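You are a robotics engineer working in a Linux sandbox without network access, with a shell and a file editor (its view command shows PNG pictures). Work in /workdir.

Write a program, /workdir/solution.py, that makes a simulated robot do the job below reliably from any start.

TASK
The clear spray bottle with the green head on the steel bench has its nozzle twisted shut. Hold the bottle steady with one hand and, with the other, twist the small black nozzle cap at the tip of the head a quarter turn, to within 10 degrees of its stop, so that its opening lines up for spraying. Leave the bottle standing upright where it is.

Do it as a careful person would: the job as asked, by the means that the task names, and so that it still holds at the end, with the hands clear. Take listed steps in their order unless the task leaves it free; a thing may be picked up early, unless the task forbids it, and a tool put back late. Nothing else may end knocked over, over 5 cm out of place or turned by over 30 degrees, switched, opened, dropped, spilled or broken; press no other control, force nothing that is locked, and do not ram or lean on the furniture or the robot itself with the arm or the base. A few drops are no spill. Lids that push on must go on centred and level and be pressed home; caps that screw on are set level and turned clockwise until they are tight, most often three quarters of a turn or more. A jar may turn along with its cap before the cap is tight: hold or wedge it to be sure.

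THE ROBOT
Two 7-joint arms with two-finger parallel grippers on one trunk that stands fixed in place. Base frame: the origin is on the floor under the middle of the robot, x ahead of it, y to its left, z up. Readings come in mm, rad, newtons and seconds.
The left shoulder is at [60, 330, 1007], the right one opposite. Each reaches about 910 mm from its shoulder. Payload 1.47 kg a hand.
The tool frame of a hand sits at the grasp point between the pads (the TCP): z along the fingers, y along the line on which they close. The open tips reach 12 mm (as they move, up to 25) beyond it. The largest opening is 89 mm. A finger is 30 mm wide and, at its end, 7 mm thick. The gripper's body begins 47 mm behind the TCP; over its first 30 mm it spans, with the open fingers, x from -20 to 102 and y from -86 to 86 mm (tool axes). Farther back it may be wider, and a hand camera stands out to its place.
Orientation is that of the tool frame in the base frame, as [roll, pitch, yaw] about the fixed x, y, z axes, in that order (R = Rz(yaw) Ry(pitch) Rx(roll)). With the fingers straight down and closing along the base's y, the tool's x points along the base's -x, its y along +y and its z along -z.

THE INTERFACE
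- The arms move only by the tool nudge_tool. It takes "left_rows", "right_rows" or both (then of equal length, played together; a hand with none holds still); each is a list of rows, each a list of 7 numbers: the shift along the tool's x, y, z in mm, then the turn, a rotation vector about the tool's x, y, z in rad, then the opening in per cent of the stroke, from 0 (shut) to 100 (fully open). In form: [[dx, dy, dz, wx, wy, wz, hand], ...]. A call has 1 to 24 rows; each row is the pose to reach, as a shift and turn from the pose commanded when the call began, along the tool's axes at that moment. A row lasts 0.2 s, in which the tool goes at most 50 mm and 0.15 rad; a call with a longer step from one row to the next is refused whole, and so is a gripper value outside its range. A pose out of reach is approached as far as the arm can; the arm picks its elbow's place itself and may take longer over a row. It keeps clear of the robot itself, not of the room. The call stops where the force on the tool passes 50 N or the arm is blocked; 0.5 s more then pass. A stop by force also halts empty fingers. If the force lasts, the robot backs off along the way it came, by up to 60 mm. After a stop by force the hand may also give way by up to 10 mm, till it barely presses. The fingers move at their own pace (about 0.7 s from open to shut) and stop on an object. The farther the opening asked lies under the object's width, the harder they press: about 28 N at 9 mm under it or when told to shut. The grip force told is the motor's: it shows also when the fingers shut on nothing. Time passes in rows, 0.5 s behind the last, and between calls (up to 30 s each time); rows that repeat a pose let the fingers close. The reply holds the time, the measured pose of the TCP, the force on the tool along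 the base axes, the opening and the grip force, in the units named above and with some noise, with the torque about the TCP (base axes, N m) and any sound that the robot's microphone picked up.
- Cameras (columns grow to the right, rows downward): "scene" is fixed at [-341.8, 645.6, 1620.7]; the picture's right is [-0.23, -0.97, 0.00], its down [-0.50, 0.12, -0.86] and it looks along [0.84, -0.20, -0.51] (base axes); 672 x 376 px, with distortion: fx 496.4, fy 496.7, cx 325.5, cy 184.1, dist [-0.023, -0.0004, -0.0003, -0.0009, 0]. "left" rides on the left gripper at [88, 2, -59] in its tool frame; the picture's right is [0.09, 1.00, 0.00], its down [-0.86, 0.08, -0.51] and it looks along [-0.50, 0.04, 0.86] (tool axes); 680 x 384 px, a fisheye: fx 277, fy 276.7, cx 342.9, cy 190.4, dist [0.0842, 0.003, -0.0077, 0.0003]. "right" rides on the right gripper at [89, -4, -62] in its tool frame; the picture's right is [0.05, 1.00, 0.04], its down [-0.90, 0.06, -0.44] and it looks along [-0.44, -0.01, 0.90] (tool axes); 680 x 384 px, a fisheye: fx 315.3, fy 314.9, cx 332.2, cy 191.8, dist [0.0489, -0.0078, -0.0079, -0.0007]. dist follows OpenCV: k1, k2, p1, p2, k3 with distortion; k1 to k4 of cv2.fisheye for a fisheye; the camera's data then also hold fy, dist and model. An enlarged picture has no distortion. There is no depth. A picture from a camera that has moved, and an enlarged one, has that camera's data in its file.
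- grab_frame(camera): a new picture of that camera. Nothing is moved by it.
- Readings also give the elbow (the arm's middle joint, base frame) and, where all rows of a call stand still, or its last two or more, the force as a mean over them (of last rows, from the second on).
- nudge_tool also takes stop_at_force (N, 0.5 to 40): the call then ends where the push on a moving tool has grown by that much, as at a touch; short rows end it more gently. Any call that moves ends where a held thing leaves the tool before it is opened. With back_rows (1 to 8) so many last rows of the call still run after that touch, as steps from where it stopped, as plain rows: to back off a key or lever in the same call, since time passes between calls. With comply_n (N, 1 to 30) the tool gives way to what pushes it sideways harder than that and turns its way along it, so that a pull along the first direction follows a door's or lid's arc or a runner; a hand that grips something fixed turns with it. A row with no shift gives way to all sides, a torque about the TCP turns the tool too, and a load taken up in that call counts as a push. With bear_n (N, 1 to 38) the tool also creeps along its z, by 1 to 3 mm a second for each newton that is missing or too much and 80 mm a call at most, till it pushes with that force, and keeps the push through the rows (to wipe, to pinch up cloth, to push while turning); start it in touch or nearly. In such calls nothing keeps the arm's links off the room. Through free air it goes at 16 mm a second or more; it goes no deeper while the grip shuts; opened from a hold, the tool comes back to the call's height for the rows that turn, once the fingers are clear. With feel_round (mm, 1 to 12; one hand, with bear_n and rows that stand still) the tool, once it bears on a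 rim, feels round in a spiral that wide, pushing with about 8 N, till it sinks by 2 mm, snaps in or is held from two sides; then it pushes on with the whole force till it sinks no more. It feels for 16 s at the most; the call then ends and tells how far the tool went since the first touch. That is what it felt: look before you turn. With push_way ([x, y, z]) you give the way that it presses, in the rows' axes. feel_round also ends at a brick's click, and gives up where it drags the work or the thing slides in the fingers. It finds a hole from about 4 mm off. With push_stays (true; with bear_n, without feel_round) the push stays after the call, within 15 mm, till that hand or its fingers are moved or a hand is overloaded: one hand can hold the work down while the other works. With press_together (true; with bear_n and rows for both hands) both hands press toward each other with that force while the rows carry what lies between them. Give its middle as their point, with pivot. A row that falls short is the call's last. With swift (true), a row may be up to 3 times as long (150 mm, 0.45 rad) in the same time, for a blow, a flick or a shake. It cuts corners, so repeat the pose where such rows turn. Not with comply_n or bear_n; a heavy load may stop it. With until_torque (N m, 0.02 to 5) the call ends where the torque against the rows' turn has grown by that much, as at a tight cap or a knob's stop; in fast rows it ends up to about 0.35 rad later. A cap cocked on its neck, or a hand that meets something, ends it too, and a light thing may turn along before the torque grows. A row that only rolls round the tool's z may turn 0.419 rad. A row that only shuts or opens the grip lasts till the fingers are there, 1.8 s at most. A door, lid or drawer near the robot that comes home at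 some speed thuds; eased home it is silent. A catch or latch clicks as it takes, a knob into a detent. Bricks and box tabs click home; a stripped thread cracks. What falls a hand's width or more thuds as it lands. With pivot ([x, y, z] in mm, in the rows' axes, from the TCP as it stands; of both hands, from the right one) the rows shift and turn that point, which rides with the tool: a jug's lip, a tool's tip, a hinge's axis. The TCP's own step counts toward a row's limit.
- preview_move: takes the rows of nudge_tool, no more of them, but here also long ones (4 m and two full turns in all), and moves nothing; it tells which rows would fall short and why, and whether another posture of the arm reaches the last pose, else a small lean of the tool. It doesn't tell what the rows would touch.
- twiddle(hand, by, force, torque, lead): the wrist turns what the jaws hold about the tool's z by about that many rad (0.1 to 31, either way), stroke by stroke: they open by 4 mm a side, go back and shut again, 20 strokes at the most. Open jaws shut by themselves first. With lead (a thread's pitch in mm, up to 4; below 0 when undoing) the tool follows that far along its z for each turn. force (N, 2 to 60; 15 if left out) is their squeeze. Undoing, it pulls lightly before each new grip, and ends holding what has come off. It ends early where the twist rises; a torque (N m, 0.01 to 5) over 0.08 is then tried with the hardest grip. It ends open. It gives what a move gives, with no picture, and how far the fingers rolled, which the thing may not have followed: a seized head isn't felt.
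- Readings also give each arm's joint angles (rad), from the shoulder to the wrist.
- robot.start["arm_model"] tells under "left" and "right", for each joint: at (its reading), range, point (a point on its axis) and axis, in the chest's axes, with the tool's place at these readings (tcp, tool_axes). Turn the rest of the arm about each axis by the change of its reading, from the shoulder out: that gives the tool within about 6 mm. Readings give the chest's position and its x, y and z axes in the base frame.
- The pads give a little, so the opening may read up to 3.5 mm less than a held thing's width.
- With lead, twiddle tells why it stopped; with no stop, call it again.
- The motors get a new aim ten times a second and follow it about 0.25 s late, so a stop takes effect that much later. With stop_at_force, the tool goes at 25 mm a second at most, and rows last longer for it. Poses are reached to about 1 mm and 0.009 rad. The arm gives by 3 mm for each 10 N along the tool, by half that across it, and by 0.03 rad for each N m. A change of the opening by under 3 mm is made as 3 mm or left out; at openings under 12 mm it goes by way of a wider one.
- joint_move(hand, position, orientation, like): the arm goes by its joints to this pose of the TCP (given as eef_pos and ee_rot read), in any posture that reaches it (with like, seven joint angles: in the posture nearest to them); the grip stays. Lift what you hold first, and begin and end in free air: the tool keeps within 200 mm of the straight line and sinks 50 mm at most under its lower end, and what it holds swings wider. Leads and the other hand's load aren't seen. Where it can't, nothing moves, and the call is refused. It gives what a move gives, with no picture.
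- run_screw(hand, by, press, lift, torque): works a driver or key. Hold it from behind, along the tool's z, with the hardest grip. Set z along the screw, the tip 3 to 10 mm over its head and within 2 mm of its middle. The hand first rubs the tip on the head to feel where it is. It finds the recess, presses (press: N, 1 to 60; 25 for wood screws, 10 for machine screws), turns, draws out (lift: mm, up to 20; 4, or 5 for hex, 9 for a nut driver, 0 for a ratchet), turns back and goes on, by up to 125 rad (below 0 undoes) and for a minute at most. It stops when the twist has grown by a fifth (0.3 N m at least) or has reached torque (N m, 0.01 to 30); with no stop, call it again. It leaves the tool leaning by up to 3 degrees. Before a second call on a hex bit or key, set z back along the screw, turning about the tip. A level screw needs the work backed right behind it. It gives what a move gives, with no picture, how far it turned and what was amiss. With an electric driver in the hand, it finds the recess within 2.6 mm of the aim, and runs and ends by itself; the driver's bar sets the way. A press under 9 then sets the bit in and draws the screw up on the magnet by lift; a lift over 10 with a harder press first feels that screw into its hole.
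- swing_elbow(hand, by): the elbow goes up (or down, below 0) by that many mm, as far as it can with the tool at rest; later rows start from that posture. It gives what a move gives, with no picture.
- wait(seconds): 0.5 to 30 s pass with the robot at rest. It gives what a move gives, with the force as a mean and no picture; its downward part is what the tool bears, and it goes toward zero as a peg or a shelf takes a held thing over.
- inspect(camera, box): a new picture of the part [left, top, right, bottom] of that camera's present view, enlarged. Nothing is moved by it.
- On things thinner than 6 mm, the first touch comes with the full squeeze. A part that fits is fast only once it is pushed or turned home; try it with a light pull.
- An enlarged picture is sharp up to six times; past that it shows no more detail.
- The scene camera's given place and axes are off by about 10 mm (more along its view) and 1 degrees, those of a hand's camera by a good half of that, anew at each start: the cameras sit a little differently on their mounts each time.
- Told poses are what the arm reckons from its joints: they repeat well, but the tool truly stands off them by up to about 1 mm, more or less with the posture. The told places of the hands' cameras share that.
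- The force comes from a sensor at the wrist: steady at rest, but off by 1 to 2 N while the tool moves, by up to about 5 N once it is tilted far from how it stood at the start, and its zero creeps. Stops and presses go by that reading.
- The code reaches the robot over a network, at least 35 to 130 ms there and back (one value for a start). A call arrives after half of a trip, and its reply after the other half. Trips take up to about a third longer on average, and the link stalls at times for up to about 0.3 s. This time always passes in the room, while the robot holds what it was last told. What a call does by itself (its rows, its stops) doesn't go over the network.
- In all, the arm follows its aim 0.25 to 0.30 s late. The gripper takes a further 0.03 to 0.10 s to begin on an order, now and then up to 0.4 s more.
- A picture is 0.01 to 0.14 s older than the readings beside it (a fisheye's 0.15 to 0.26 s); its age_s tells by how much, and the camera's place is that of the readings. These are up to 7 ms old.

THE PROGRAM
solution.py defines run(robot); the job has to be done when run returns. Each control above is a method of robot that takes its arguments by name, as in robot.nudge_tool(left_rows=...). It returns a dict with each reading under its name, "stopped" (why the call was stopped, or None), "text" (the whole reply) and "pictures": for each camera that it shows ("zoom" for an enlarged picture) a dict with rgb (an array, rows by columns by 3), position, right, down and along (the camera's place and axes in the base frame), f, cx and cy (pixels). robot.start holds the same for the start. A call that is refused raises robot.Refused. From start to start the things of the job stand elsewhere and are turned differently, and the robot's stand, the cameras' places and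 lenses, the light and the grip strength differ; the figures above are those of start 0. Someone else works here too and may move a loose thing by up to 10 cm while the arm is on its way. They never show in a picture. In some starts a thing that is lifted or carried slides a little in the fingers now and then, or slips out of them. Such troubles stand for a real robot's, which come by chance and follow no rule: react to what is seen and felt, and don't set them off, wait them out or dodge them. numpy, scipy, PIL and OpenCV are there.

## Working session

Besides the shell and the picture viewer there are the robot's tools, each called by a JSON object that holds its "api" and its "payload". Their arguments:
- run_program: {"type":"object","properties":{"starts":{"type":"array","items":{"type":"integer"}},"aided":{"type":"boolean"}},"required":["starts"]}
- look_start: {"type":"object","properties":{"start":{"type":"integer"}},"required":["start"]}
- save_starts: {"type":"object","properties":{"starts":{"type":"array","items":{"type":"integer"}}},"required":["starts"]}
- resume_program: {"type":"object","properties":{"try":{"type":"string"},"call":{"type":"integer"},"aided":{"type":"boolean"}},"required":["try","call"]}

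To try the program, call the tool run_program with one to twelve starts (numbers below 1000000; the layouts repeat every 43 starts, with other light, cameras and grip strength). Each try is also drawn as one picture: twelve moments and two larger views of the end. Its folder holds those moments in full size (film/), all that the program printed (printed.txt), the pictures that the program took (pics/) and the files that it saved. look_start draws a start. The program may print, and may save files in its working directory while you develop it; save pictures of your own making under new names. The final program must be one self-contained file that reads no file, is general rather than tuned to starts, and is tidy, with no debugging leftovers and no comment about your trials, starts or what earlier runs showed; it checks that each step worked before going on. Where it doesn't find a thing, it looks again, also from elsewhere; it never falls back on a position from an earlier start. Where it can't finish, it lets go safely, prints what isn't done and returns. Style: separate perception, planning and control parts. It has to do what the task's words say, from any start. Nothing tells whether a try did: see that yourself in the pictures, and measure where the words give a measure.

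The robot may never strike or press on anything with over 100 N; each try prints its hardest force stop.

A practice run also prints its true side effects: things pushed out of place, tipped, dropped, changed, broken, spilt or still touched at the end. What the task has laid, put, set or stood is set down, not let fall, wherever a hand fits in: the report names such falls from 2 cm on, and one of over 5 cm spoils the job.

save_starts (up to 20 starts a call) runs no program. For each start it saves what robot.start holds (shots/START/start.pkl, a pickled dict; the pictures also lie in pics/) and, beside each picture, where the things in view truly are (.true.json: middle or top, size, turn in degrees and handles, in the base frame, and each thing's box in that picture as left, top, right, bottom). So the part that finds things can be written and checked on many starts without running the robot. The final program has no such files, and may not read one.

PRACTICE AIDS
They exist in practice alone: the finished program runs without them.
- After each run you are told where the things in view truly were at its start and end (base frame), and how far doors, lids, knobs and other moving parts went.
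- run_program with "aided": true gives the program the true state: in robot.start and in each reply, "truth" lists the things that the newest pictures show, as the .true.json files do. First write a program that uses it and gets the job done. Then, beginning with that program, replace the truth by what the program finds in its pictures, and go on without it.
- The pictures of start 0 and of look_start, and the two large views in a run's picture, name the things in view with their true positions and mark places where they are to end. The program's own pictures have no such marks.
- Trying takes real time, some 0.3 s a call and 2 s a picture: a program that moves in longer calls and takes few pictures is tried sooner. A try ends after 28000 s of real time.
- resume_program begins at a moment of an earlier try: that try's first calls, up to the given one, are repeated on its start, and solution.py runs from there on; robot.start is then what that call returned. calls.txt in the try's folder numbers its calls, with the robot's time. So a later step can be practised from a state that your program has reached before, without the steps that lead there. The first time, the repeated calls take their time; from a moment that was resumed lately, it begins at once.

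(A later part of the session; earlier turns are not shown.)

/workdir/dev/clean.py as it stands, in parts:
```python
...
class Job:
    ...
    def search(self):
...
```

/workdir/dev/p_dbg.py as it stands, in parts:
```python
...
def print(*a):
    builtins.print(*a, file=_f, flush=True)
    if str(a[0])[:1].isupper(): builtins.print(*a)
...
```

```bash
cd /workdir/dev && cat t31.py t32.py; ls -la sight.pkl; nproc; cat p_plan.py
```

```text
exec(open('lv.py').read().split("\nif __name__")[0])
import glob,os
def sightings(run):
    L=load(run);n=(L.get('forgets') or [len(L['views'])])[0];S=[];T=None
    for d in L['views'][:n]:
        v=d['v']
        if d['fit'] is None or any(v.repeats(s.outline.view) for s in S) or not d.get('truth') or 'spray nozzle' not in d['truth']: continue
        s=Sighting(*refine_fit(v,d['fit']));T=tb(d)
        if s.share>.87 and abs(wrapped(s.fit[3]-T.heading))<.1: v.rgb=None;S.append(s)
    return S,T
if __name__=='__main__':
    out={}
    for f in sorted(glob.glob('../runs/01[4678]_*/log.pkl')+glob.glob('../runs/02[013679]*/log.pkl')):
        run=f.split('/')[2]
        try: out[run]=sightings(run)
        except Exception as e: print(run,'fail',e)
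    pickle.dump(out,open('sight.pkl','wb'))
exec(open('lv.py').read().split("\nif __name__")[0])
D=pickle.load(open('sight.pkl','rb'));M=[]
for run,(S,T) in D.items():
    if len(S)<3: continue
    m=np.array([15,15,15,3*DEG,3*DEG,3*DEG]);B=Belief(np.r_[T.head[:3,3],T.heading,0,0,T.scale,np.zeros(18)],np.diag(np.r_[.8,.8,.8,.5*DEG,.001,.001,.004,m,m,m]**2))
    b,mis=B.given(S);x=b.values[7:].reshape(3,6)/[1,1,1,DEG,DEG,DEG];M+=[x[0],x[1]]
    b2,mis2=Belief.blank().given(S)
    print(run.ljust(14),len(S),'%5.1f'%mis,np.round(x[0],1),np.round(x[1],1),'| blank %.0f'%mis2,np.round(b2.values[:3]-T.head[:3,3],1),'%.3f'%(b2.values[6]/T.scale))
M=np.array(M);print(M.mean(0),M.std(0),np.abs(M).max(0))
-rw-r--r-- 1 agent agent 15948266 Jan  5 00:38 sight.pkl
2
# ---------------------------------------------------------------------------------------------
# Planning
# ---------------------------------------------------------------------------------------------

HOLD_HEIGHT = 135.0
HOLD_SHORT = 12.0  # how far the TCP stays before the bottle's axis
HOLD_STYLES = np.array([(28, 180), (20, 180), (10, 180), (10, 0), (2, 0)]) * DEG  # dip, roll
HOLD_SKEWS = np.array([0, -8, 8]) * DEG
TWIST_STYLES = np.array([(-90, 90), (0, 90), (90, 180)]) * DEG  # roll to grip with, further roll to look with
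FINGER_REACH = 25.0
WRIST_BACK, WRIST_ASIDE, WRIST_REACH = 247.0, 76.0, 640.0

# The robot's bulk as balls (x, y, z, radius); those of the hand are in its tool frame.
HAND_BALLS = np.array([(0, 0, -247, 50), (0, 0, -190, 45), (0, 0, -140, 45), (0, 0, -100, 45),
                       (0, 50, -60, 25), (0, -50, -60, 25), (0, 35, -25, 20), (0, -35, -25, 20),
                       (0, 0, 5, 22), (88, 0, -60, 24)], float)
TRUNK_BALLS = np.array([(0, 0, 750, 100), (0, 0, 880, 90), (-60, 0, 1010, 80), (-70, 0, 1140, 70),
                        (-70, 0, 1270, 70), (-70, 0, 1400, 70), (-80, 0, 1530, 110)], float)
ARM_RADII = [65, 85, 62, 62, 78, 58, 55, 55, 55, 65]
BALL_RADII = np.r_[ARM_RADII, HAND_BALLS[:, 3]]
SHOULDER, UPPER_ARM, FOREARM, HAND = slice(0, 2), slice(0, 4), slice(4, 12), slice(12, None)

CHANCE = np.random.default_rng(0)


class Arm:
    """One arm's kinematics; each method works on a batch of postures."""

    def __init__(self, start, hand):
        self.hand = hand
        model = start["arm_model"][hand]
        chest = pose_of(start["chest position"], np.transpose(start["chest axes"]))
        self.zero = np.array(model["at"])
        self.low, self.high = np.transpose(model["range"])
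        self.points = np.array(model["point"]) @ chest[:3, :3].T + chest[:3, 3]
        self.axes = unit(np.array(model["axis"]) @ chest[:3, :3].T)
        self.crosses = np.array([np.cross(np.eye(3), axis) for axis in self.axes])
        tool = chest @ pose_of(model["tcp"], np.transpose(model["tool_axes"]))
        self.tool = pose_of(tool[:3, 3], rotation(turn_vector(tool[:3, :3])))

    def forward(self, postures):
        """The tool's poses, a point on each joint's axis, and these axes."""
        turn, shift = np.tile(np.eye(3), (len(postures), 1, 1)), np.zeros(3)
        points, axes = [], []
        for angle, point, axis, cross in zip((postures - self.zero).T[..., None, None],
                                             self.points, self.axes, self.crosses):
            points.append(turn @ point + shift)
            axes.append(turn @ axis)
            turn = turn @ (np.eye(3) + np.sin(angle) * cross + (1 - np.cos(angle)) * (cross @ cross))
            shift = points[-1] - turn @ point
        return pose_of(shift, turn) @ self.tool, np.stack(points, 1), np.stack(axes, 1)

    def step(self, postures, aims, elbow_heights=None):
        """The least joint motion toward the aims, which is how the robot follows its rows."""
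        tools, points, axes = self.forward(postures)
        miss = np.hstack([(aims - tools)[:, :3, 3] / 1000,
                          turn_vector(aims[:, :3, :3] @ tools[:, :3, :3].swapaxes(1, 2))])
        effects = np.concatenate([np.cross(axes, tools[:, None, :3, 3] - points) / 1000, axes], 2)
        inverse = effects @ np.linalg.inv(effects.swapaxes(1, 2) @ effects + 1e-5 * np.eye(6))
        change = (inverse @ miss[..., None])[..., 0]
        lift = np.cross(axes, points[:, 3:4] - points)[..., 2] * (np.arange(7) < 3)
        lift -= (inverse @ (effects.swapaxes(1, 2) @ lift[..., None]))[..., 0]
        slope = np.linalg.norm(lift, axis=1) + 1e-6
        if elbow_heights is not None:
            change += lift * (np.clip((elbow_heights - points[:, 3, 2]) / slope, -0.25, 0.25) / slope)[:, None]
        change /= np.maximum(1, np.abs(change).max(1, keepdims=True) / 0.4)
        return Step(postures + change, np.linalg.norm(miss, axis=1), 1 / np.linalg.norm(inverse, axis=(1, 2)), slope)

    def elbow_heights(self, postures):
        return self.forward(postures)[1][:, 3, 2]

    def postures_for(self, aims, present, count):
        """Various postures that reach the aims, and for each the index of its aim."""
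        seeds = CHANCE.uniform(-1, 1, (count, 7)) * [1.4, 1.0, 1.4, 0.3, 2.5, 1.5, 2.5]
        seeds += [present[0] / 2, 0, present[2] / 2, 1.8, 0, 0.3, 0]
        seeds[0] = present
        index = np.repeat(np.arange(len(aims)), count)
        postures = np.tile(seeds, (len(aims), 1))
        for _ in range(25):
            step = self.step(postures, aims[index])
            postures = np.clip(step.postures, self.low + 0.4, self.high - 0.4)
        return postures[step.miss < 0.002], index[step.miss < 0.002]

    def may_reach(self, course, spare=0):
        x, y, z, _ = (np.linalg.inv(course) @ np.r_[self.points[1], 1]).T
        return np.hypot(np.hypot(x, y) - WRIST_ASIDE, z + WRIST_BACK).max() < WRIST_REACH - spare

    def balls(self, postures):
        """The middles of the balls that stand for the arm and the hand."""
        tools, points, axes = self.forward(postures)
        shoulder, elbow, wrist = points[:, 1], points[:, 3], points[:, 5]
        upper, lower = (axis * np.sign((axis * (elbow - end)).sum(1, keepdims=True))
                        for axis, end in ((axes[:, 2], shoulder), (axes[:, 4], wrist)))
        arm = [shoulder - 130 * UP] + [shoulder + k * upper for k in (0, 100, 200)]
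        arm += [elbow] + [wrist + k * lower for k in (280, 210, 140, 70, 0)]
        hand = HAND_BALLS[:, :3] @ tools[:, :3, :3].swapaxes(1, 2) + tools[:, None, :3, 3]
        return np.concatenate([np.stack(arm, 1), hand], 1)


@dataclass
class Step:
    """New postures; and of the old ones the miss, the distance from a singularity, and how freely the elbow rises."""
    postures: np.ndarray
    miss: np.ndarray
    agility: np.ndarray
    elbow_slope: np.ndarray


def least_gap(balls, others, other_radii):
    """For each posture, the least gap between its balls and the other, fixed ones."""
    gaps = (cdist(balls.reshape(-1, 3), others) - other_radii).min(1)
    return (gaps.reshape(len(balls), -1) - BALL_RADII).min(1)


def room(value, least, ample):
    """A margin on a scale where 0 is the least that will do and 1 is ample."""
    return (value - least) / (ample - least)


def arm_room(balls, other_balls):
    return room(least_gap(balls, other_balls, BALL_RADII[:len(other_balls)]), 8, 40)


def cramp(rooms):
    """The cost of little room."""
    return np.where(rooms < 0, np.inf, (1 - np.minimum(rooms, 1)) ** 2)


class Rehearsal:
    """Plays a batch of motions on the arm's model and notes the least room that each leaves."""

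    def __init__(self, arm, postures, bottle, other_balls, forgiving):
        """Forgiving allows for as little room as the first postures leave."""
        self.arm, self.postures, self.bottle, self.other_balls = arm, postures, bottle, other_balls
        self.travel, self.rooms = np.zeros(len(postures)), np.inf
        self.note(arm.step(postures, arm.forward(postures)[0]))
        self.allowance = forgiving * np.maximum(0.1 - self.rooms[0], 0)

    def note(self, step, at_bottle=False):
        self.travel += np.where(step.miss < 0.04, np.linalg.norm(step.postures - self.postures, axis=1), np.inf)
        self.postures = step.postures
        balls = self.arm.balls(self.postures)
        own = np.linalg.norm(balls[:, HAND, None] - balls[:, None, UPPER_ARM], axis=3)
        heights = balls[..., 2] - BALL_RADII - self.bottle.foot[2]
        column = np.array([self.bottle.point(0, 0, -depth) for depth in (25, 80, 140, 200)])
        self.rooms = np.minimum(self.rooms, np.column_stack([
            room(np.minimum(self.postures - self.arm.low, self.arm.high - self.postures).min(1), 0.25, 0.6),
            room(step.agility, 0.02, 0.06),
            room((own - BALL_RADII[HAND, None] - BALL_RADII[UPPER_ARM]).min((1, 2)), 0, 40),
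            room(least_gap(balls, TRUNK_BALLS[:, :3], TRUNK_BALLS[:, 3]), 0, 30),
            room(heights[:, FOREARM].min(1), 45, 160),
            room(heights[:, HAND].min(1), 25, 80),
            room(least_gap(balls, column, -np.inf if at_bottle else 55 * self.bottle.scale), 15, 40),
            arm_room(balls, self.other_balls)]))
        return balls

    def follow(self, ways, at_bottle=False):
        """Takes each arm through its poses; gives the places of its balls on the way."""
        return np.stack([self.note(self.arm.step(self.arm.step(self.postures, aims).postures, aims), at_bottle)
                         for aims in ways.swapaxes(0, 1)], 1)

    def swing(self, heights):
        """Swings the elbows to these heights where the side they go to is certain; tells where it did."""
        aims = self.arm.forward(self.postures)[0]
        steps = [self.arm.step(self.postures, aims)]
        for _ in range(9):
            steps.append(self.arm.step(steps[-1].postures, aims, heights))
        swung = np.abs(self.arm.elbow_heights(self.postures) - heights) > 12
        swung &= np.abs(self.arm.elbow_heights(steps[-1].postures) - heights) < 2
        swung &= (np.min([step.elbow_slope for step in steps], 0) > 8) & (steps[-1].elbow_slope > 25)
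        for step in steps[1::2]:
            self.note(self.arm.step(np.where(swung[:, None], step.postures, self.postures), aims))
        return swung

    def keep(self, index):
        self.postures, self.travel, self.rooms = self.postures[index], self.travel[index], self.rooms[index]

    def costs(self):
        return cramp(self.rooms + self.allowance).sum(1) + 0.04 * self.travel


@dataclass
class Route:
    """A posture for the first pose of a course of straight moves, and the arm's balls along that course.

    Each stretch of the way there has poses, a height to swing the elbow to after them or None, and a last posture.
    """
    hand: str
    course: list
    posture: np.ndarray
    trace: np.ndarray
    cost: float
    stretches: tuple = ()

    def dearer(self, cost):
        return replace(self, cost=self.cost + cost)


def straight_moves(course):
    legs = len(course) - 1
    return interpolate(course, range(legs + 1), np.linspace(0, legs, 4 * legs + 1)) if legs else course


def passes(course, pose):
    return any(alike(on_way, pose, 15, 5 * DEG) for on_way in straight_moves(course))


def cheapest(routes):
    return sorted((route for route in routes if np.isfinite(route.cost)), key=lambda route: route.cost)


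def straying(places, first, last):
    """The cost of ways that swing wide or sag, as unseen things may stand there."""
    lengths = np.linalg.norm(places - first, axis=2) + np.linalg.norm(places - last[:, None], axis=2)
    detour = lengths.max(1) - np.linalg.norm(last - first, axis=1)
    sag = np.minimum(first[2], last[:, 2]) - places[..., 2].min(1)
    return cramp(room(detour, 250, 40)) + cramp(room(sag, 70, 10))


def find_goals(arm, present, courses, bottle, other_balls, variety=120):
    """Postures in which the arm can run any of the courses, as routes that still lack a way there."""
    courses = [course for course in courses if arm.may_reach(course)]
    if not courses:
        return []
    lines = np.array([straight_moves(course) for course in courses])
    postures, index = arm.postures_for(lines[:, 0], present, variety)
    if not len(postures):
        return []
    rehearsal = Rehearsal(arm, postures, bottle, other_balls, forgiving=False)
    traces = rehearsal.follow(lines[index], at_bottle=True)
    costs = rehearsal.costs() + 0.08 * np.linalg.norm(postures - present, axis=1)
    goals = []
    for goal in cheapest(Route(arm.hand, courses[i], *rest) for i, *rest in zip(index, postures, traces, costs)):
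        if all(kept.course is not goal.course or np.abs(kept.posture - goal.posture).max() > 0.2 for kept in goals):
            goals.append(goal)
    return goals


def find_routes(arm, present, goals, bottle, other_balls, count=400):
    """Routes to the goals, the cheapest first. Bent joint moves are tried stretch by stretch; the better go on."""
    if not goals:
        return []
    index, stretches = np.resize(np.arange(min(len(goals), 40)), count), [()] * count
    targets, goal_costs = np.array([goal.posture for goal in goals]), np.array([goal.cost for goal in goals])
    lines = np.array([straight_moves(goal.course) for goal in goals])
    rehearsal = Rehearsal(arm, np.tile(present, (count, 1)), bottle, other_balls, forgiving=True)
    here, strayed = arm.forward(present[None])[0][0, :3, 3], np.zeros(count)
    for remaining in (3, 2, 1):
        begin = rehearsal.postures
        bends = CHANCE.normal(size=begin.shape) * CHANCE.random((count, 1)) * [0.4, 0.3, 0.4, 0.2, 0.7, 0.4, 0.9]
        end = begin + (targets[index] - begin) / remaining + bends * (remaining > 1)
        ways = np.stack([arm.forward(postures)[0] for postures in np.linspace(begin, end, 11)[1:]], 1)
        heights = arm.elbow_heights(end)
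        rehearsal.follow(ways)
        heights = np.where(rehearsal.swing(heights), heights, None)
        stretches = [(*earlier, added) for earlier, added in zip(stretches, zip(ways, heights, rehearsal.postures))]
        strayed = np.maximum(strayed, straying(ways[..., :3, 3], here, lines[index, 0, :3, 3]))
        if remaining > 1:
            to_go = np.linalg.norm(targets[index] - rehearsal.postures, axis=1)
            to_go -= np.linalg.norm(targets[index] - present, axis=1) * (remaining - 1) / 3
            scores = rehearsal.costs() + strayed + goal_costs[index] + 0.5 * to_go
            better = np.resize(np.argsort(scores)[:count // 2], count)
            rehearsal.keep(better)
            index, strayed, stretches = index[better], strayed[better], [stretches[i] for i in better]
    postures, traces = rehearsal.postures, rehearsal.follow(lines[index], at_bottle=True)
    return cheapest(Route(arm.hand, goals[i].course, *rest)
                    for i, *rest in zip(index, postures, traces, rehearsal.costs() + strayed, stretches))


def hold_courses(bottle, placed, skew=0.0):
    """Ways to grip the flat sides of the body: from afar, from near by, at it, and with the bottle placed."""
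    carry = placed.stand @ np.linalg.inv(bottle.stand)
    middle = bottle.foot + HOLD_HEIGHT * bottle.scale * UP
    courses = []
    for side, (dip, roll) in product((skew, skew + np.pi), HOLD_STYLES):
        grasp = advanced(pointing(middle, bottle.heading - BODY_TO_NOZZLE + side, dip, roll), -HOLD_SHORT)
        far = advanced(grasp, -120)
        far[2, 3] = middle[2] + 70
        courses.append([far, advanced(grasp, -75), grasp, carry @ grasp])
    return courses


def cap_pose(bottle):
    """The tool's pose, camera on top, with the fingertips on the cap and just short of the head."""
    on_axis = pose_of(bottle.point(HEAD_FRONT, 0, 0), bottle.head[:3, :3]) @ pointing(np.zeros(3), np.pi, 0, 0)
    return advanced(on_axis, -FINGER_REACH - 3)


def twist_courses(bottle):
    """Ways to twist the cap: three poses to look from, the grip on it, and the grip just past its stop."""
    courses = []
    for roll, swing in TWIST_STYLES:
        grasp = advanced(cap_pose(bottle), roll=roll)
        courses.append([advanced(grasp, -60, swing), advanced(grasp, -45, swing / 2), advanced(grasp, -30),
                        grasp, advanced(grasp, roll=100 * DEG)])
    return courses


def viewpoints(hand, mount, target, other_balls):
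    """Tool poses high above the bench from which the hand's camera has a free sight of the target."""
    poses = []
    for eye in np.array([(350, 280, 1390), (320, 470, 1390), (350, 150, 1420)]) * [1, SIDE[hand], 1]:
        if (cdist(np.linspace(eye, target, 15)[:-2], other_balls) - BALL_RADII).min() < 20:
            continue
        x, y, z = target - eye
        poses += [pointing(eye, np.arctan2(y, x), np.arctan2(-z, np.hypot(x, y)), roll) @ np.linalg.inv(mount)
                  for roll in np.arange(0, 360, 30) * DEG]
    return poses


def placements():
    """Ways to shift and turn the bottle on the bench, the slightest first."""
    shifts = [np.zeros(3)] + [rotation(heading * DEG * UP) @ [length, 0, 0]
                              for length in (50, 110, 180, 250, 320, 390, 460) for heading in range(0, 360, 15)]
    return sorted(product(shifts, np.arange(-120, 121, 20) * DEG),
                  key=lambda option: np.linalg.norm(option[0]) / 25 + abs(option[1]))


class Planner:
    """Plans from the arms' present postures, and shuns the poses in which a hand has bumped into something.

    Each list of routes has the cheapest first.
    """

    def __init__(self, arms, postures, bottle, bumps):
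        self.arms, self.postures, self.bottle, self.bumps = arms, postures, bottle, bumps
        self.balls = {hand: arms[hand].balls(postures[hand][None])[0] for hand in HANDS}

    def with_bottle(self, bottle):
        return Planner(self.arms, self.postures, bottle, self.bumps)

    def may_reach(self, hand, courses, spare=0):
        return any(self.arms[hand].may_reach(course, spare) for course in courses)

    def goals(self, hand, courses, other_balls, variety=120):
        courses = [course for course in courses if not any(passes(course, bump) for bump in self.bumps)]
        return find_goals(self.arms[hand], self.postures[hand], courses, self.bottle, other_balls, variety)

    def routes(self, hand, goals, other_balls):
        return find_routes(self.arms[hand], self.postures[hand], goals, self.bottle, other_balls)

    def through(self, hand, courses, variety=120):
        """Routes through any of the courses while the other arm stays as it is."""
        other_balls = self.balls[OTHER[hand]]
        return self.routes(hand, self.goals(hand, courses, other_balls, variety), other_balls)

    def holds_for_twist(self, holder, turn):
        """Routes to a hold that, with the bottle turned by so much, lets the other hand twist the cap."""
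        twister, turned = OTHER[holder], self.with_bottle(self.bottle.shifted(0, turn))
        courses = hold_courses(self.bottle, turned.bottle)
        twists = self.may_reach(holder, courses) and turned.goals(
            twister, twist_courses(turned.bottle), self.balls[holder][SHOULDER])
        if not twists:
            return []

        def twists_beside(hold):
            rooms = arm_room(np.concatenate([goal.trace for goal in twists]), hold.trace[-1])
            costs = cramp(rooms.reshape(len(twists), -1).min(1))
            return cheapest(goal.dearer(cost) for goal, cost in zip(twists, costs))

        def twist_cost(hold):
            return min((goal.cost for goal in twists_beside(hold)), default=np.inf)

        goals = cheapest(goal.dearer(twist_cost(goal)) for goal in self.goals(holder, courses, self.balls[twister]))
        holds = sorted(self.routes(holder, goals, self.balls[twister]), key=lambda hold: hold.cost + twist_cost(hold))
        for hold in holds[:30:10]:
            for twist in turned.routes(twister, twists_beside(hold), hold.trace[-1]):
                return [hold.dearer(twist.cost)]
        return []

    def holds(self):
        """Routes to a hold for the job; they turn the bottle on its spot only if the arms need that."""
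        routes = []
        for turn in np.array([0, 12, -12, 25, -25, 40, -40]) * DEG:
            penalty = 1.2 + abs(turn) if turn else 0
            if routes and routes[0].cost < penalty + 1:
                break
            routes += [route.dearer(penalty) for hand in HANDS for route in self.holds_for_twist(hand, turn)]
            routes = cheapest(routes)
        return routes

    def moves(self, placed):
        """Routes by which a hand takes the bottle to this place; it grips askew only if its reach demands that."""
        for skew in HOLD_SKEWS:
            courses = hold_courses(self.bottle, placed, skew)
            routes = cheapest(route for hand in HANDS for route in self.through(hand, courses))
            if routes:
                break
        return routes

    def workplace(self, is_clear):
        """The nearest place for a bottle that the two hands cannot work on where it stands."""
        tries = 0
        for shift, turn in placements():
            placed = self.bottle.shifted(shift, turn)
            holders = [hand for hand in HANDS if self.may_reach(OTHER[hand], twist_courses(placed), 25)
                       and self.may_reach(hand, hold_courses(placed, placed), 25)]
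            movers = (hand for hand, skew in product(HANDS, HOLD_SKEWS)
                      if self.may_reach(hand, hold_courses(self.bottle, placed, skew), 5))
            if not (holders and any(movers) and is_clear(shift)):
                continue
            holds = (route for hand in holders for route in self.with_bottle(placed).holds_for_twist(hand, 0))
            if any(route.cost < 2 for route in holds) and self.moves(placed):
                return placed
            tries += 1
            if tries == 40:
                break
        raise Trouble("the two hands cannot both reach the bottle")
```

```bash
cd /workdir/dev && cat > t33.py <<'E'
import re,glob,collections
rows=[]
for f in sorted(glob.glob('../runs/02[013679]*/dbg.txt')):
    tag=None;L=open(f).read().split('\n');prev=None
    for i,l in enumerate(L):
        m=re.match(r'> (\w+)',l)
        if m and m[1]!='travel': tag=m[1]
        m=re.match(r'   view (\d+) (\w+) d(\d+) share ([\d.]+) hd ([-\d.]+)',l)
        if m:
            rows.append((f.split('/')[2],tag,int(m[1]),m[2],int(m[3]),float(m[4]),float(m[5]),prev,L[i+1],L[i+2].startswith('   locate')))
        m=re.search(r'locate n(\d+).*misfit ([\d.]+) sd ([\d.]+) ERR (\[.*\])',l)
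        if m: prev=m.groups()
print(len(rows))
C=collections.Counter((r[1],r[5]<.87) for r in rows);print(sorted(C.items()))
for r in rows:
    if (r[5]<.87 or r[9]) and '1040' not in r[0]:
        m=re.search(r'locate n(\d+).*misfit ([\d.]+) sd ([\d.]+) ERR (\[.*\]) true hd (\S+) tilt (\S+)',r[8])
        print(*r[:7],'CONFLICT' if r[9] else '',r[7],'->',m and m.groups())
E
python3 t33.py
```

```text
1988
[(('check_bottle', False), 118), (('check_bottle', True), 1), (('face_cap', False), 271), (('face_cap', True), 35), (('survey', False), 552), (('survey', True), 24), (('take_hold', False), 938), (('take_hold', True), 49)]
020_start49 take_hold 4 left 763 0.85 -185.6  ('4', '6.9', '2.7', '[1.78 1.49 1.98]') -> ('5', '12.5', '2.6', '[1.27 1.12 1.54]', '-179', '0')
020_start49 take_hold 6 left 769 0.82 -184.4  ('5', '11.4', '2.6', '[1.29 1.13 1.57]') -> ('5', '11.0', '2.6', '[1.31 1.16 1.59]', '-179', '0')
020_start49 take_hold 8 left 785 0.86 185.4  ('5', '9.3', '2.6', '[1.44 1.24 1.72]') -> ('5', '18.2', '2.6', '[2.68 1.99 2.69]', '-179', '0')
020_start49 take_hold 9 left 786 0.86 185.0  ('5', '18.2', '2.6', '[2.68 1.99 2.69]') -> ('5', '17.0', '2.6', '[2.61 1.95 2.63]', '-179', '0')
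020_start49 take_hold 10 left 787 0.84 185.0  ('5', '17.0', '2.6', '[2.61 1.95 2.63]') -> ('5', '17.2', '2.6', '[2.63 1.96 2.66]', '-179', '0')
020_start49 face_cap 13 left 203 0.85 180.7  ('1', '0.8', '4.3', '[2.04 1.31 2.2 ]') -> ('2', '4.7', '2.8', '[1.53 0.56 1.5 ]', '-179', '0')
020_start60 face_cap 14 left 175 0.86 110.6  ('3', '9.0', '3.0', '[ 0.49 -0.82  1.51]') -> ('4', '14.5', '2.7', '[-0.87  0.81  1.75]', '109', '0')
020_start64 face_cap 15 left 201 0.83 133.3  ('3', '5.1', '1.5', '[-1.91 -0.27 -0.56]') -> ('4', '9.1', '1.2', '[-1.75  0.61 -0.37]', '134', '0')
020_start65 survey 8 right 787 0.69 -159.2  ('6', '20.3', '3.8', '[1.2  0.92 0.52]') -> ('7', '82.2', '2.2', '[ 5.75 -2.8   4.07]', '-158', '0')
020_start66 face_cap 24 left 195 0.82 103.0  ('3', '6.6', '1.3', '[0.35 0.72 0.39]') -> ('4', '11.2', '1.0', '[0.28 0.4  0.58]', '103', '0')
020_start67 survey 3 right 494 0.86 141.8  ('1', '0.4', '48.0', '[-33.83  10.53 -28.13]') -> ('2', '8.0', '13.3', '[3.65 1.53 1.16]', '144', '0')
020_start72 face_cap 15 right 193 0.81 214.8  ('3', '10.9', '1.9', '[-1.08  0.42  0.54]') -> ('4', '15.0', '1.6', '[-0.91  0.48  0.43]', '-147', '1')
021_start65 face_cap 29 left 195 0.83 202.9  ('1', '1.0', '3.3', '[-0.7   0.9   0.73]') -> ('2', '7.8', '1.8', '[-1.11  2.09  0.53]', '-158', '0')
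021_start73 face_cap 13 right 209 0.74 210.6  ('1', '1.4', '4.5', '[-0.37  2.59 -1.09]') -> ('2', '6.7', '2.5', '[-1.34 -0.96  1.9 ]', '-149', '1')
021_start74 survey 3 right 608 0.91 23.3 CONFLICT ('3', '2.4', '10.2', '[-1.56  3.46 -0.63]') -> ('4', '4724.6', '3.7', '[66.76 30.59 16.61]', '-161', '0')
021_start74 survey 8 right 661 0.89 198.6 CONFLICT ('3', '2.8', '9.2', '[-0.83  2.62 -0.27]') -> ('4', '42.4', '2.2', '[-0.41  1.64  2.53]', '-161', '0')
021_start74 take_hold 18 left 531 0.77 -162.2  ('4', '42.6', '1.7', '[1.04 0.19 1.55]') -> ('4', '56.2', '1.7', '[1.9  0.09 1.17]', '-161', '0')
021_start74 face_cap 20 left 199 0.86 201.1  ('1', '1.7', '2.9', '[ 1.08 -0.34  2.56]') -> ('2', '10.5', '1.8', '[-2.38  1.68 -0.21]', '-161', '1')
021_start75 take_hold 5 left 378 0.78 104.4  ('4', '8.2', '2.3', '[ 0.64 -0.45 -0.54]') -> ('5', '23.3', '2.3', '[ 1.16 -0.1  -0.22]', '107', '0')
021_start75 take_hold 6 left 378 0.75 104.9  ('5', '23.3', '2.3', '[ 1.16 -0.1  -0.22]') -> ('5', '23.1', '2.3', '[ 1.18  0.02 -0.2 ]', '107', '0')
021_start75 take_hold 8 left 378 0.86 109.1  ('5', '9.2', '2.3', '[ 0.64 -0.44 -0.55]') -> ('5', '10.4', '2.3', '[ 0.74 -0.26 -0.49]', '107', '0')
021_start78 survey 1 right 771 0.79 201.9  ('1', '0.9', '38.8', '[-20.73  14.14 -18.03]') -> ('2', '19.6', '18.2', '[ 0.92 -0.21  3.16]', '-156', '0')
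021_start78 face_cap 13 left 222 0.86 204.9  ('1', '12.1', '4.6', '[ 4.44 -2.23 -0.4 ]') -> ('2', '18.5', '2.7', '[ 3.56  0.35 -1.63]', '-156', '3')
021_start80 face_cap 15 left 176 0.82 173.5  ('3', '7.5', '1.5', '[ 0.17 -0.2  -0.42]') -> ('4', '10.1', '1.3', '[ 0.26 -0.45 -0.46]', '174', '0')
021_start81 face_cap 15 left 174 0.83 111.5  ('3', '6.2', '1.6', '[-2.1   0.61 -0.9 ]') -> ('4', '10.7', '1.3', '[-1.99  0.51 -0.81]', '112', '1')
021_start82 face_cap 16 left 177 0.74 62.1  ('3', '8.1', '1.7', '[-1.8   0.22  0.18]') -> ('4', '27.3', '1.3', '[-2.96 -0.79 -0.64]', '66', '1')
021_start83 face_cap 15 left 182 0.84 161.1  ('3', '6.3', '1.7', '[-0.62 -0.39  0.1 ]') -> ('4', '7.1', '1.4', '[-0.55 -0.31  0.23]', '160', '0')
021_start84 survey 0 left 497 0.8 143.0 CONFLICT None -> None
021_start84 survey 2 left 502 0.8 143.2  ('1', '1.5', '22.5', '[10.27 23.62 23.64]') -> ('2', '26.9', '9.6', '[ 3.97 -2.19  0.74]', '141', '0')
023_start113 face_cap 25 left 190 0.84 107.7  ('3', '7.6', '1.3', '[-0.23 -0.96  0.01]') -> ('4', '13.7', '1.1', '[0.46 0.01 0.08]', '108', '0')
023_start129 survey 57 right 1878 0.82 43.9  ('8', '29.3', '1.5', '[-0.74 -1.95  0.95]') -> ('1', '1972.2', '9.1', '[-355.12 -713.23  992.79]', '-47', '90')
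023_start129 survey 65 right 2907 0.83 52.2  ('1', '1972.2', '9.1', '[-355.12 -713.23  992.79]') -> ('1', '951.2', '8.6', '[-550.49  424.21 1035.92]', '-47', '90')
023_start129 survey 66 right 1858 0.83 39.8  ('1', '951.2', '8.6', '[-550.49  424.21 1035.92]') -> ('1', '1765.3', '6.8', '[-599.21 -554.29  973.13]', '-47', '90')
023_start129 survey 71 right 1872 0.8 45.2  ('1', '1765.3', '6.8', '[-599.21 -554.29  973.13]') -> ('1', '1908.6', '9.0', '[-433.72 -644.93 1008.9 ]', '-47', '90')
023_start129 survey 77 right 2711 0.82 50.6  ('1', '1908.6', '9.0', '[-433.72 -644.93 1008.9 ]') -> ('1', '948.7', '8.6', '[-554.32  418.34 1036.11]', '-47', '90')
023_start129 survey 78 right 1889 0.94 41.6 CONFLICT ('1', '948.7', '8.6', '[-554.32  418.34 1036.11]') -> ('1', '1944.1', '7.0', '[ 862.99 -494.11  938.51]', '-47', '90')
023_start129 survey 84 right 1872 0.85 38.4  ('2', '1.1', '124.7', '[ 40.54  75.11 -91.83]') -> ('3', '4.1', '64.8', '[ 24.24  40.99 -50.2 ]', '-47', '90')
023_start129 survey 86 right 1903 0.86 40.7  ('3', '4.1', '64.8', '[ 24.24  40.99 -50.2 ]') -> ('4', '4.9', '64.3', '[ 22.72  38.86 -47.6 ]', '-47', '90')
023_start129 survey 89 right 1869 0.86 38.6  ('4', '4.9', '64.3', '[ 22.72  38.86 -47.6 ]') -> ('4', '5.3', '63.9', '[ 25.33  43.18 -53.4 ]', '-47', '90')
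023_start129 survey 143 right 2058 0.82 42.1  ('14', '28.6', '5.0', '[  4.71  14.64 -11.82]') -> ('14', '29.5', '5.0', '[  4.46  14.11 -11.1 ]', '-47', '90')
023_start129 survey 148 right 1874 0.81 40.8  ('14', '29.5', '5.0', '[  4.46  14.11 -11.1 ]') -> ('14', '35.9', '4.4', '[  4.44  14.48 -11.73]', '-47', '90')
023_start129 survey 177 right 1870 0.86 38.4  ('17', '40.6', '4.3', '[  4.56  14.62 -12.  ]') -> ('17', '47.7', '3.9', '[  4.29  14.6  -12.07]', '-47', '90')
023_start129 survey 184 right 1919 0.86 40.0  ('18', '48.7', '3.9', '[  4.26  14.59 -12.09]') -> ('18', '49.7', '3.9', '[  4.27  14.52 -12.08]', '-47', '90')
023_start129 survey 198 right 1870 0.86 38.4  ('19', '57.1', '3.6', '[  3.64  13.93 -11.16]') -> ('20', '61.1', '3.4', '[  3.24  13.45 -10.68]', '-47', '90')
023_start129 survey 205 right 1870 0.82 38.8  ('21', '63.1', '3.4', '[  3.16  13.49 -10.67]') -> ('22', '67.1', '3.3', '[  2.79  12.99 -10.16]', '-47', '90')
023_start151 survey 3 right 704 0.84 -157.6  ('3', '4.0', '12.0', '[ 2.89 -0.61  2.77]') -> ('4', '7.1', '3.9', '[ 1.31 -0.18 -0.13]', '-158', '0')
023_start86 take_hold 26 right 965 0.73 228.6  ('3', '1.6', '2.0', '[-0.24  0.3   0.82]') -> ('3', '6.2', '2.0', '[-0.22 -0.02  0.41]', '-130', '0')
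023_start86 face_cap 27 right 962 0.73 228.6  ('3', '6.2', '2.0', '[-0.22 -0.02  0.41]') -> ('1', '2.9', '4.4', '[1.19 0.18 0.01]', '-130', '0')
023_start86 take_hold 36 left 303 0.92 234.1 CONFLICT ('3', '10.2', '1.6', '[-1.88 -0.51 -1.82]') -> ('3', '49.7', '1.0', '[-2.51 -0.01 -1.6 ]', '-130', '0')
023_start86 take_hold 37 right 792 0.72 229.0  ('1', '13.4', '9.0', '[-9.79 -2.81 -1.4 ]') -> ('2', '42.4', '2.0', '[-4.55 -1.67 -2.9 ]', '-130', '0')
023_start92 survey 2 left 787 0.81 -171.3  ('2', '11.1', '19.3', '[-4.94 -3.64  4.23]') -> ('3', '22.9', '10.5', '[4.32 1.86 5.82]', '-179', '0')
023_start92 face_cap 15 left 197 0.85 181.3  ('1', '0.8', '3.5', '[2.56 1.23 0.41]') -> ('2', '6.2', '2.0', '[-1.57  1.68 -1.79]', '-179', '0')
026_start129 take_hold 61 left 273 0.69 229.3  ('3', '4.8', '1.2', '[ 1.34 -2.86 -0.07]') -> ('3', '66.4', '1.1', '[-2.28 -3.99  0.01]', '-128', '0')
026_start172 take_hold 20 scene 962 0.86 230.3  ('8', '12.8', '1.6', '[ 0.23 -0.83  1.73]') -> ('8', '14.9', '1.6', '[ 0.71 -0.74  1.76]', '-130', '0')
026_start172 take_hold 29 right 1251 0.83 230.0  ('3', '3.4', '1.9', '[ 0.06 -1.48  1.87]') -> ('3', '3.5', '1.9', '[ 0.15 -1.38  1.92]', '-130', '0')
026_start176 take_hold 11 left 888 0.83 41.9  ('6', '8.3', '1.8', '[-0.96  1.41 -0.34]') -> ('6', '8.2', '1.8', '[-0.92  1.37 -0.43]', '42', '0')
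026_start176 face_cap 16 left 193 0.86 65.5  ('3', '5.1', '2.0', '[-0.07  0.17 -0.85]') -> ('4', '9.8', '1.7', '[-0.69 -0.32 -0.95]', '66', '0')
026_start179 face_cap 24 left 186 0.83 118.9  ('2', '1.9', '2.5', '[1.6  0.5  2.48]') -> ('3', '12.3', '1.2', '[0.09 0.95 0.85]', '120', '0')
026_start191 face_cap 15 left 173 0.86 79.4  ('3', '5.5', '2.1', '[ 1.05 -0.42 -0.31]') -> ('4', '17.6', '1.7', '[ 0.79 -0.07 -0.11]', '84', '0')
026_start195 take_hold 7 right 566 0.84 60.0  ('5', '27.8', '3.0', '[0.21 5.52 0.25]') -> ('5', '26.8', '3.0', '[0.23 5.51 0.32]', '64', '0')
026_start195 take_hold 9 right 568 0.84 60.0  ('5', '27.2', '3.0', '[0.22 5.49 0.26]') -> ('5', '26.1', '3.0', '[0.34 5.35 0.19]', '64', '0')
026_start195 face_cap 35 left 197 0.86 102.5  ('2', '2.5', '2.5', '[1.71 1.39 1.47]') -> ('3', '8.3', '1.6', '[-0.34 -0.03  0.25]', '103', '0')
026_start211 face_cap 15 left 171 0.81 78.3  ('3', '2.8', '2.4', '[-0.2  -0.74 -0.84]') -> ('4', '7.8', '1.9', '[-0.39 -0.18 -0.49]', '78', '0')
026_start211 survey 17 right 636 0.75 67.0  ('1', '1.1', '4.1', '[-0.15  0.86  0.93]') -> ('2', '30.6', '1.7', '[-0.41 -3.54 -1.75]', '66', '0')
026_start211 check_bottle 19 right 627 0.77 66.5  ('3', '32.4', '1.6', '[-0.32 -3.32 -1.88]') -> ('3', '51.0', '1.6', '[-0.29 -3.53 -1.8 ]', '66', '0')
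026_start215 take_hold 10 right 1203 0.77 229.0  ('6', '7.1', '3.9', '[-11.32  -1.73  -3.16]') -> ('6', '7.6', '3.8', '[-11.16  -1.73  -3.14]', '-130', '0')
026_start215 face_cap 31 right 182 0.86 -130.4  ('3', '37.3', '1.2', '[-4.09  0.88 -0.25]') -> ('4', '54.7', '1.1', '[-3.55  0.88  0.52]', '-130', '3')
026_start215 take_hold 41 right 862 0.8 227.6  ('4', '31.8', '0.9', '[-2.17  2.74  1.01]') -> ('4', '36.3', '0.9', '[-2.06  2.81  1.09]', '-130', '0')
026_start258 take_hold 15 right 1405 0.77 230.2  ('7', '10.2', '1.8', '[-1.03 -1.32  0.96]') -> ('7', '10.5', '1.7', '[-1.   -1.29  1.01]', '-130', '0')
026_start258 take_hold 36 right 724 0.71 -130.0  ('3', '1.9', '1.7', '[-1.52 -1.11 -0.22]') -> ('3', '2.6', '1.7', '[-1.62 -1.24 -0.34]', '-130', '0')
026_start301 take_hold 13 right 1202 0.71 -130.1  ('8', '19.0', '1.0', '[ 0.74  1.92 -0.3 ]') -> ('9', '20.3', '1.0', '[ 0.78  1.97 -0.37]', '-130', '0')
026_start301 face_cap 31 right 182 0.86 230.3  ('3', '12.4', '1.1', '[-0.78  0.35  0.23]') -> ('4', '31.9', '1.0', '[-0.4  -0.32  0.83]', '-130', '1')
026_start301 take_hold 41 right 927 0.7 226.9  ('4', '15.7', '0.7', '[-0.2   0.69 -0.02]') -> ('4', '36.8', '0.7', '[0.01 0.5  0.12]', '-130', '0')
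026_start344 take_hold 11 right 1472 0.76 225.9  ('6', '8.2', '3.2', '[-3.24 -1.98 -2.23]') -> ('6', '9.9', '3.2', '[-3.4  -2.13 -2.48]', '-130', '0')
026_start344 take_hold 38 right 721 0.83 230.1  ('3', '5.7', '0.9', '[-0.88  0.1  -0.4 ]') -> ('3', '5.7', '0.9', '[-0.88  0.11 -0.4 ]', '-130', '0')
027_start129 take_hold 20 right 587 0.8 80.0  ('9', '18.9', '2.0', '[4.98 0.44 2.39]') -> ('9', '15038.8', '3.9', '[103.57 -17.21 -11.21]', '-130', '0')
027_start129 take_hold 31 right 1060 0.75 228.1  ('3', '2.1', '2.0', '[4.88 2.83 2.35]') -> ('3', '2.4', '2.0', '[4.9 2.8 2.4]', '-130', '0')
027_start129 face_cap 32 right 1086 0.86 229.5  ('3', '2.4', '2.0', '[4.9 2.8 2.4]') -> ('1', '1.6', '4.5', '[3.57 2.48 2.06]', '-130', '1')
027_start129 survey 36 left 326 0.84 230.6  ('4', '19.7', '1.4', '[4.41 1.67 0.31]') -> ('1', '11.4', '2.5', '[4.05 0.55 1.14]', '-130', '0')
027_start172 take_hold 14 right 1200 0.73 230.1  ('7', '9.3', '2.4', '[-1.07 -1.41  0.69]') -> ('7', '9.7', '2.4', '[-1.12 -1.43  0.63]', '-130', '0')
027_start172 take_hold 16 right 1174 0.7 236.8  ('7', '9.3', '2.4', '[-1.11 -1.42  0.67]') -> ('7', '17.1', '2.4', '[-1.54 -1.33  0.48]', '-130', '0')
027_start172 take_hold 47 right 827 0.74 230.2  ('3', '1.6', '1.5', '[-2.01 -1.15  0.13]') -> ('3', '2.2', '1.4', '[-2.1  -1.09  0.  ]', '-130', '0')
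027_start172 take_hold 52 right 1042 0.69 -124.2  ('4', '26.9', '0.9', '[-1.56  0.2   0.77]') -> ('4', '136.4', '0.9', '[-2.53  0.45  1.16]', '-130', '0')
027_start222 take_hold 5 right 781 0.81 74.2  ('5', '8.8', '2.8', '[-0.28 -2.14 -0.41]') -> ('5', '29.3', '2.8', '[-0.05 -3.27 -1.42]', '81', '0')
027_start222 take_hold 6 right 783 0.81 74.2  ('5', '29.3', '2.8', '[-0.05 -3.27 -1.42]') -> ('5', '29.1', '2.8', '[-0.05 -3.25 -1.42]', '81', '0')
027_start222 take_hold 7 right 784 0.82 74.3  ('5', '29.1', '2.8', '[-0.05 -3.25 -1.42]') -> ('5', '29.8', '2.8', '[-0.04 -3.27 -1.46]', '81', '0')
027_start222 take_hold 8 right 784 0.85 74.2  ('5', '29.8', '2.8', '[-0.04 -3.27 -1.46]') -> ('5', '30.2', '2.8', '[-0.04 -3.22 -1.43]', '81', '0')
027_start222 take_hold 9 right 781 0.82 74.1  ('5', '30.2', '2.8', '[-0.04 -3.22 -1.43]') -> ('5', '29.5', '2.8', '[-0.07 -3.25 -1.45]', '81', '0')
027_start222 take_hold 10 right 823 0.86 79.4  ('5', '29.5', '2.8', '[-0.07 -3.25 -1.45]') -> ('5', '9.0', '2.8', '[-0.35 -2.1  -0.43]', '81', '0')
027_start222 take_hold 11 right 781 0.79 74.1  ('5', '9.0', '2.8', '[-0.35 -2.1  -0.43]') -> ('5', '30.2', '2.8', '[-0.03 -3.24 -1.41]', '81', '0')
027_start238 take_hold 10 right 700 0.85 59.7  ('6', '10.9', '2.9', '[0.2  1.29 0.08]') -> ('6', '28.5', '2.9', '[ 0.07  2.15 -0.08]', '64', '0')
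027_start238 face_cap 29 left 168 0.78 103.0  ('3', '9.9', '1.1', '[-1.09 -0.24  0.07]') -> ('4', '15.8', '0.7', '[-1.16 -0.09  0.02]', '104', '0')
027_start242 face_cap 14 left 187 0.8 100.3  ('3', '7.9', '2.0', '[2.21 1.06 0.37]') -> ('4', '16.5', '1.6', '[ 1.03 -0.31  0.16]', '100', '0')
027_start387 take_hold 23 right 1333 0.81 -126.3  ('3', '1.6', '3.8', '[0.55 2.42 0.55]') -> ('3', '6.0', '3.8', '[-0.26  2.14 -0.13]', '-128', '0')
027_start387 take_hold 35 right 1311 0.85 -125.5  ('3', '2.7', '2.9', '[4.56 2.81 2.11]') -> ('3', '3.2', '2.9', '[4.68 2.84 2.16]', '-128', '0')
027_start387 take_hold 50 right 1014 0.83 230.2  ('3', '3.8', '1.6', '[ 0.38  0.24 -0.53]') -> ('3', '5.5', '1.6', '[ 0.68  0.23 -0.1 ]', '-128', '0')
027_start387 face_cap 51 right 1010 0.83 230.6  ('3', '5.5', '1.6', '[ 0.68  0.23 -0.1 ]') -> ('1', '1.4', '4.3', '[-0.69 -0.5  -0.74]', '-128', '0')
027_start387 face_cap 54 right 172 0.85 232.7  ('3', '16.5', '1.4', '[ 0.15  0.59 -0.48]') -> ('4', '29.8', '1.3', '[-1.13  0.02 -0.13]', '-128', '0')
027_start387 take_hold 59 right 700 0.77 -131.2  ('3', '6.7', '1.3', '[-1.94  0.04 -0.31]') -> ('3', '47.3', '1.3', '[-1.07 -1.02 -2.68]', '-128', '0')
027_start387 take_hold 64 left 271 0.77 240.0  ('4', '10.9', '1.0', '[-1.29  0.18  0.47]') -> ('5', '77.0', '1.0', '[-0.68  1.12  0.31]', '-128', '0')
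027_start430 take_hold 44 left 239 0.87 232.9 CONFLICT ('3', '1.7', '1.8', '[-0.94 -1.08 -0.23]') -> ('3', '35.7', '1.0', '[-0.26  0.37 -0.08]', '-131', '0')
027_start473 take_hold 16 right 1213 0.82 231.7  ('7', '8.6', '3.1', '[-1.   -0.16 -0.75]') -> ('7', '9.7', '3.1', '[-1.27 -0.13 -0.8 ]', '-130', '0')
027_start473 take_hold 20 left 290 0.86 221.4  ('7', '11.3', '2.7', '[0.35 0.78 0.14]') -> ('8', '22.3', '2.7', '[0.34 0.53 0.02]', '-130', '0')
027_start473 take_hold 47 left 237 0.92 231.8 CONFLICT ('3', '1.7', '1.4', '[-0.79 -0.79  0.83]') -> ('3', '41.6', '1.1', '[-2.1  -0.81 -0.24]', '-130', '0')
027_start516 take_hold 23 right 1179 0.77 230.8  ('3', '2.9', '3.5', '[-0.79  1.43  1.42]') -> ('3', '2.9', '3.5', '[-0.87  1.39  1.39]', '-130', '0')
```

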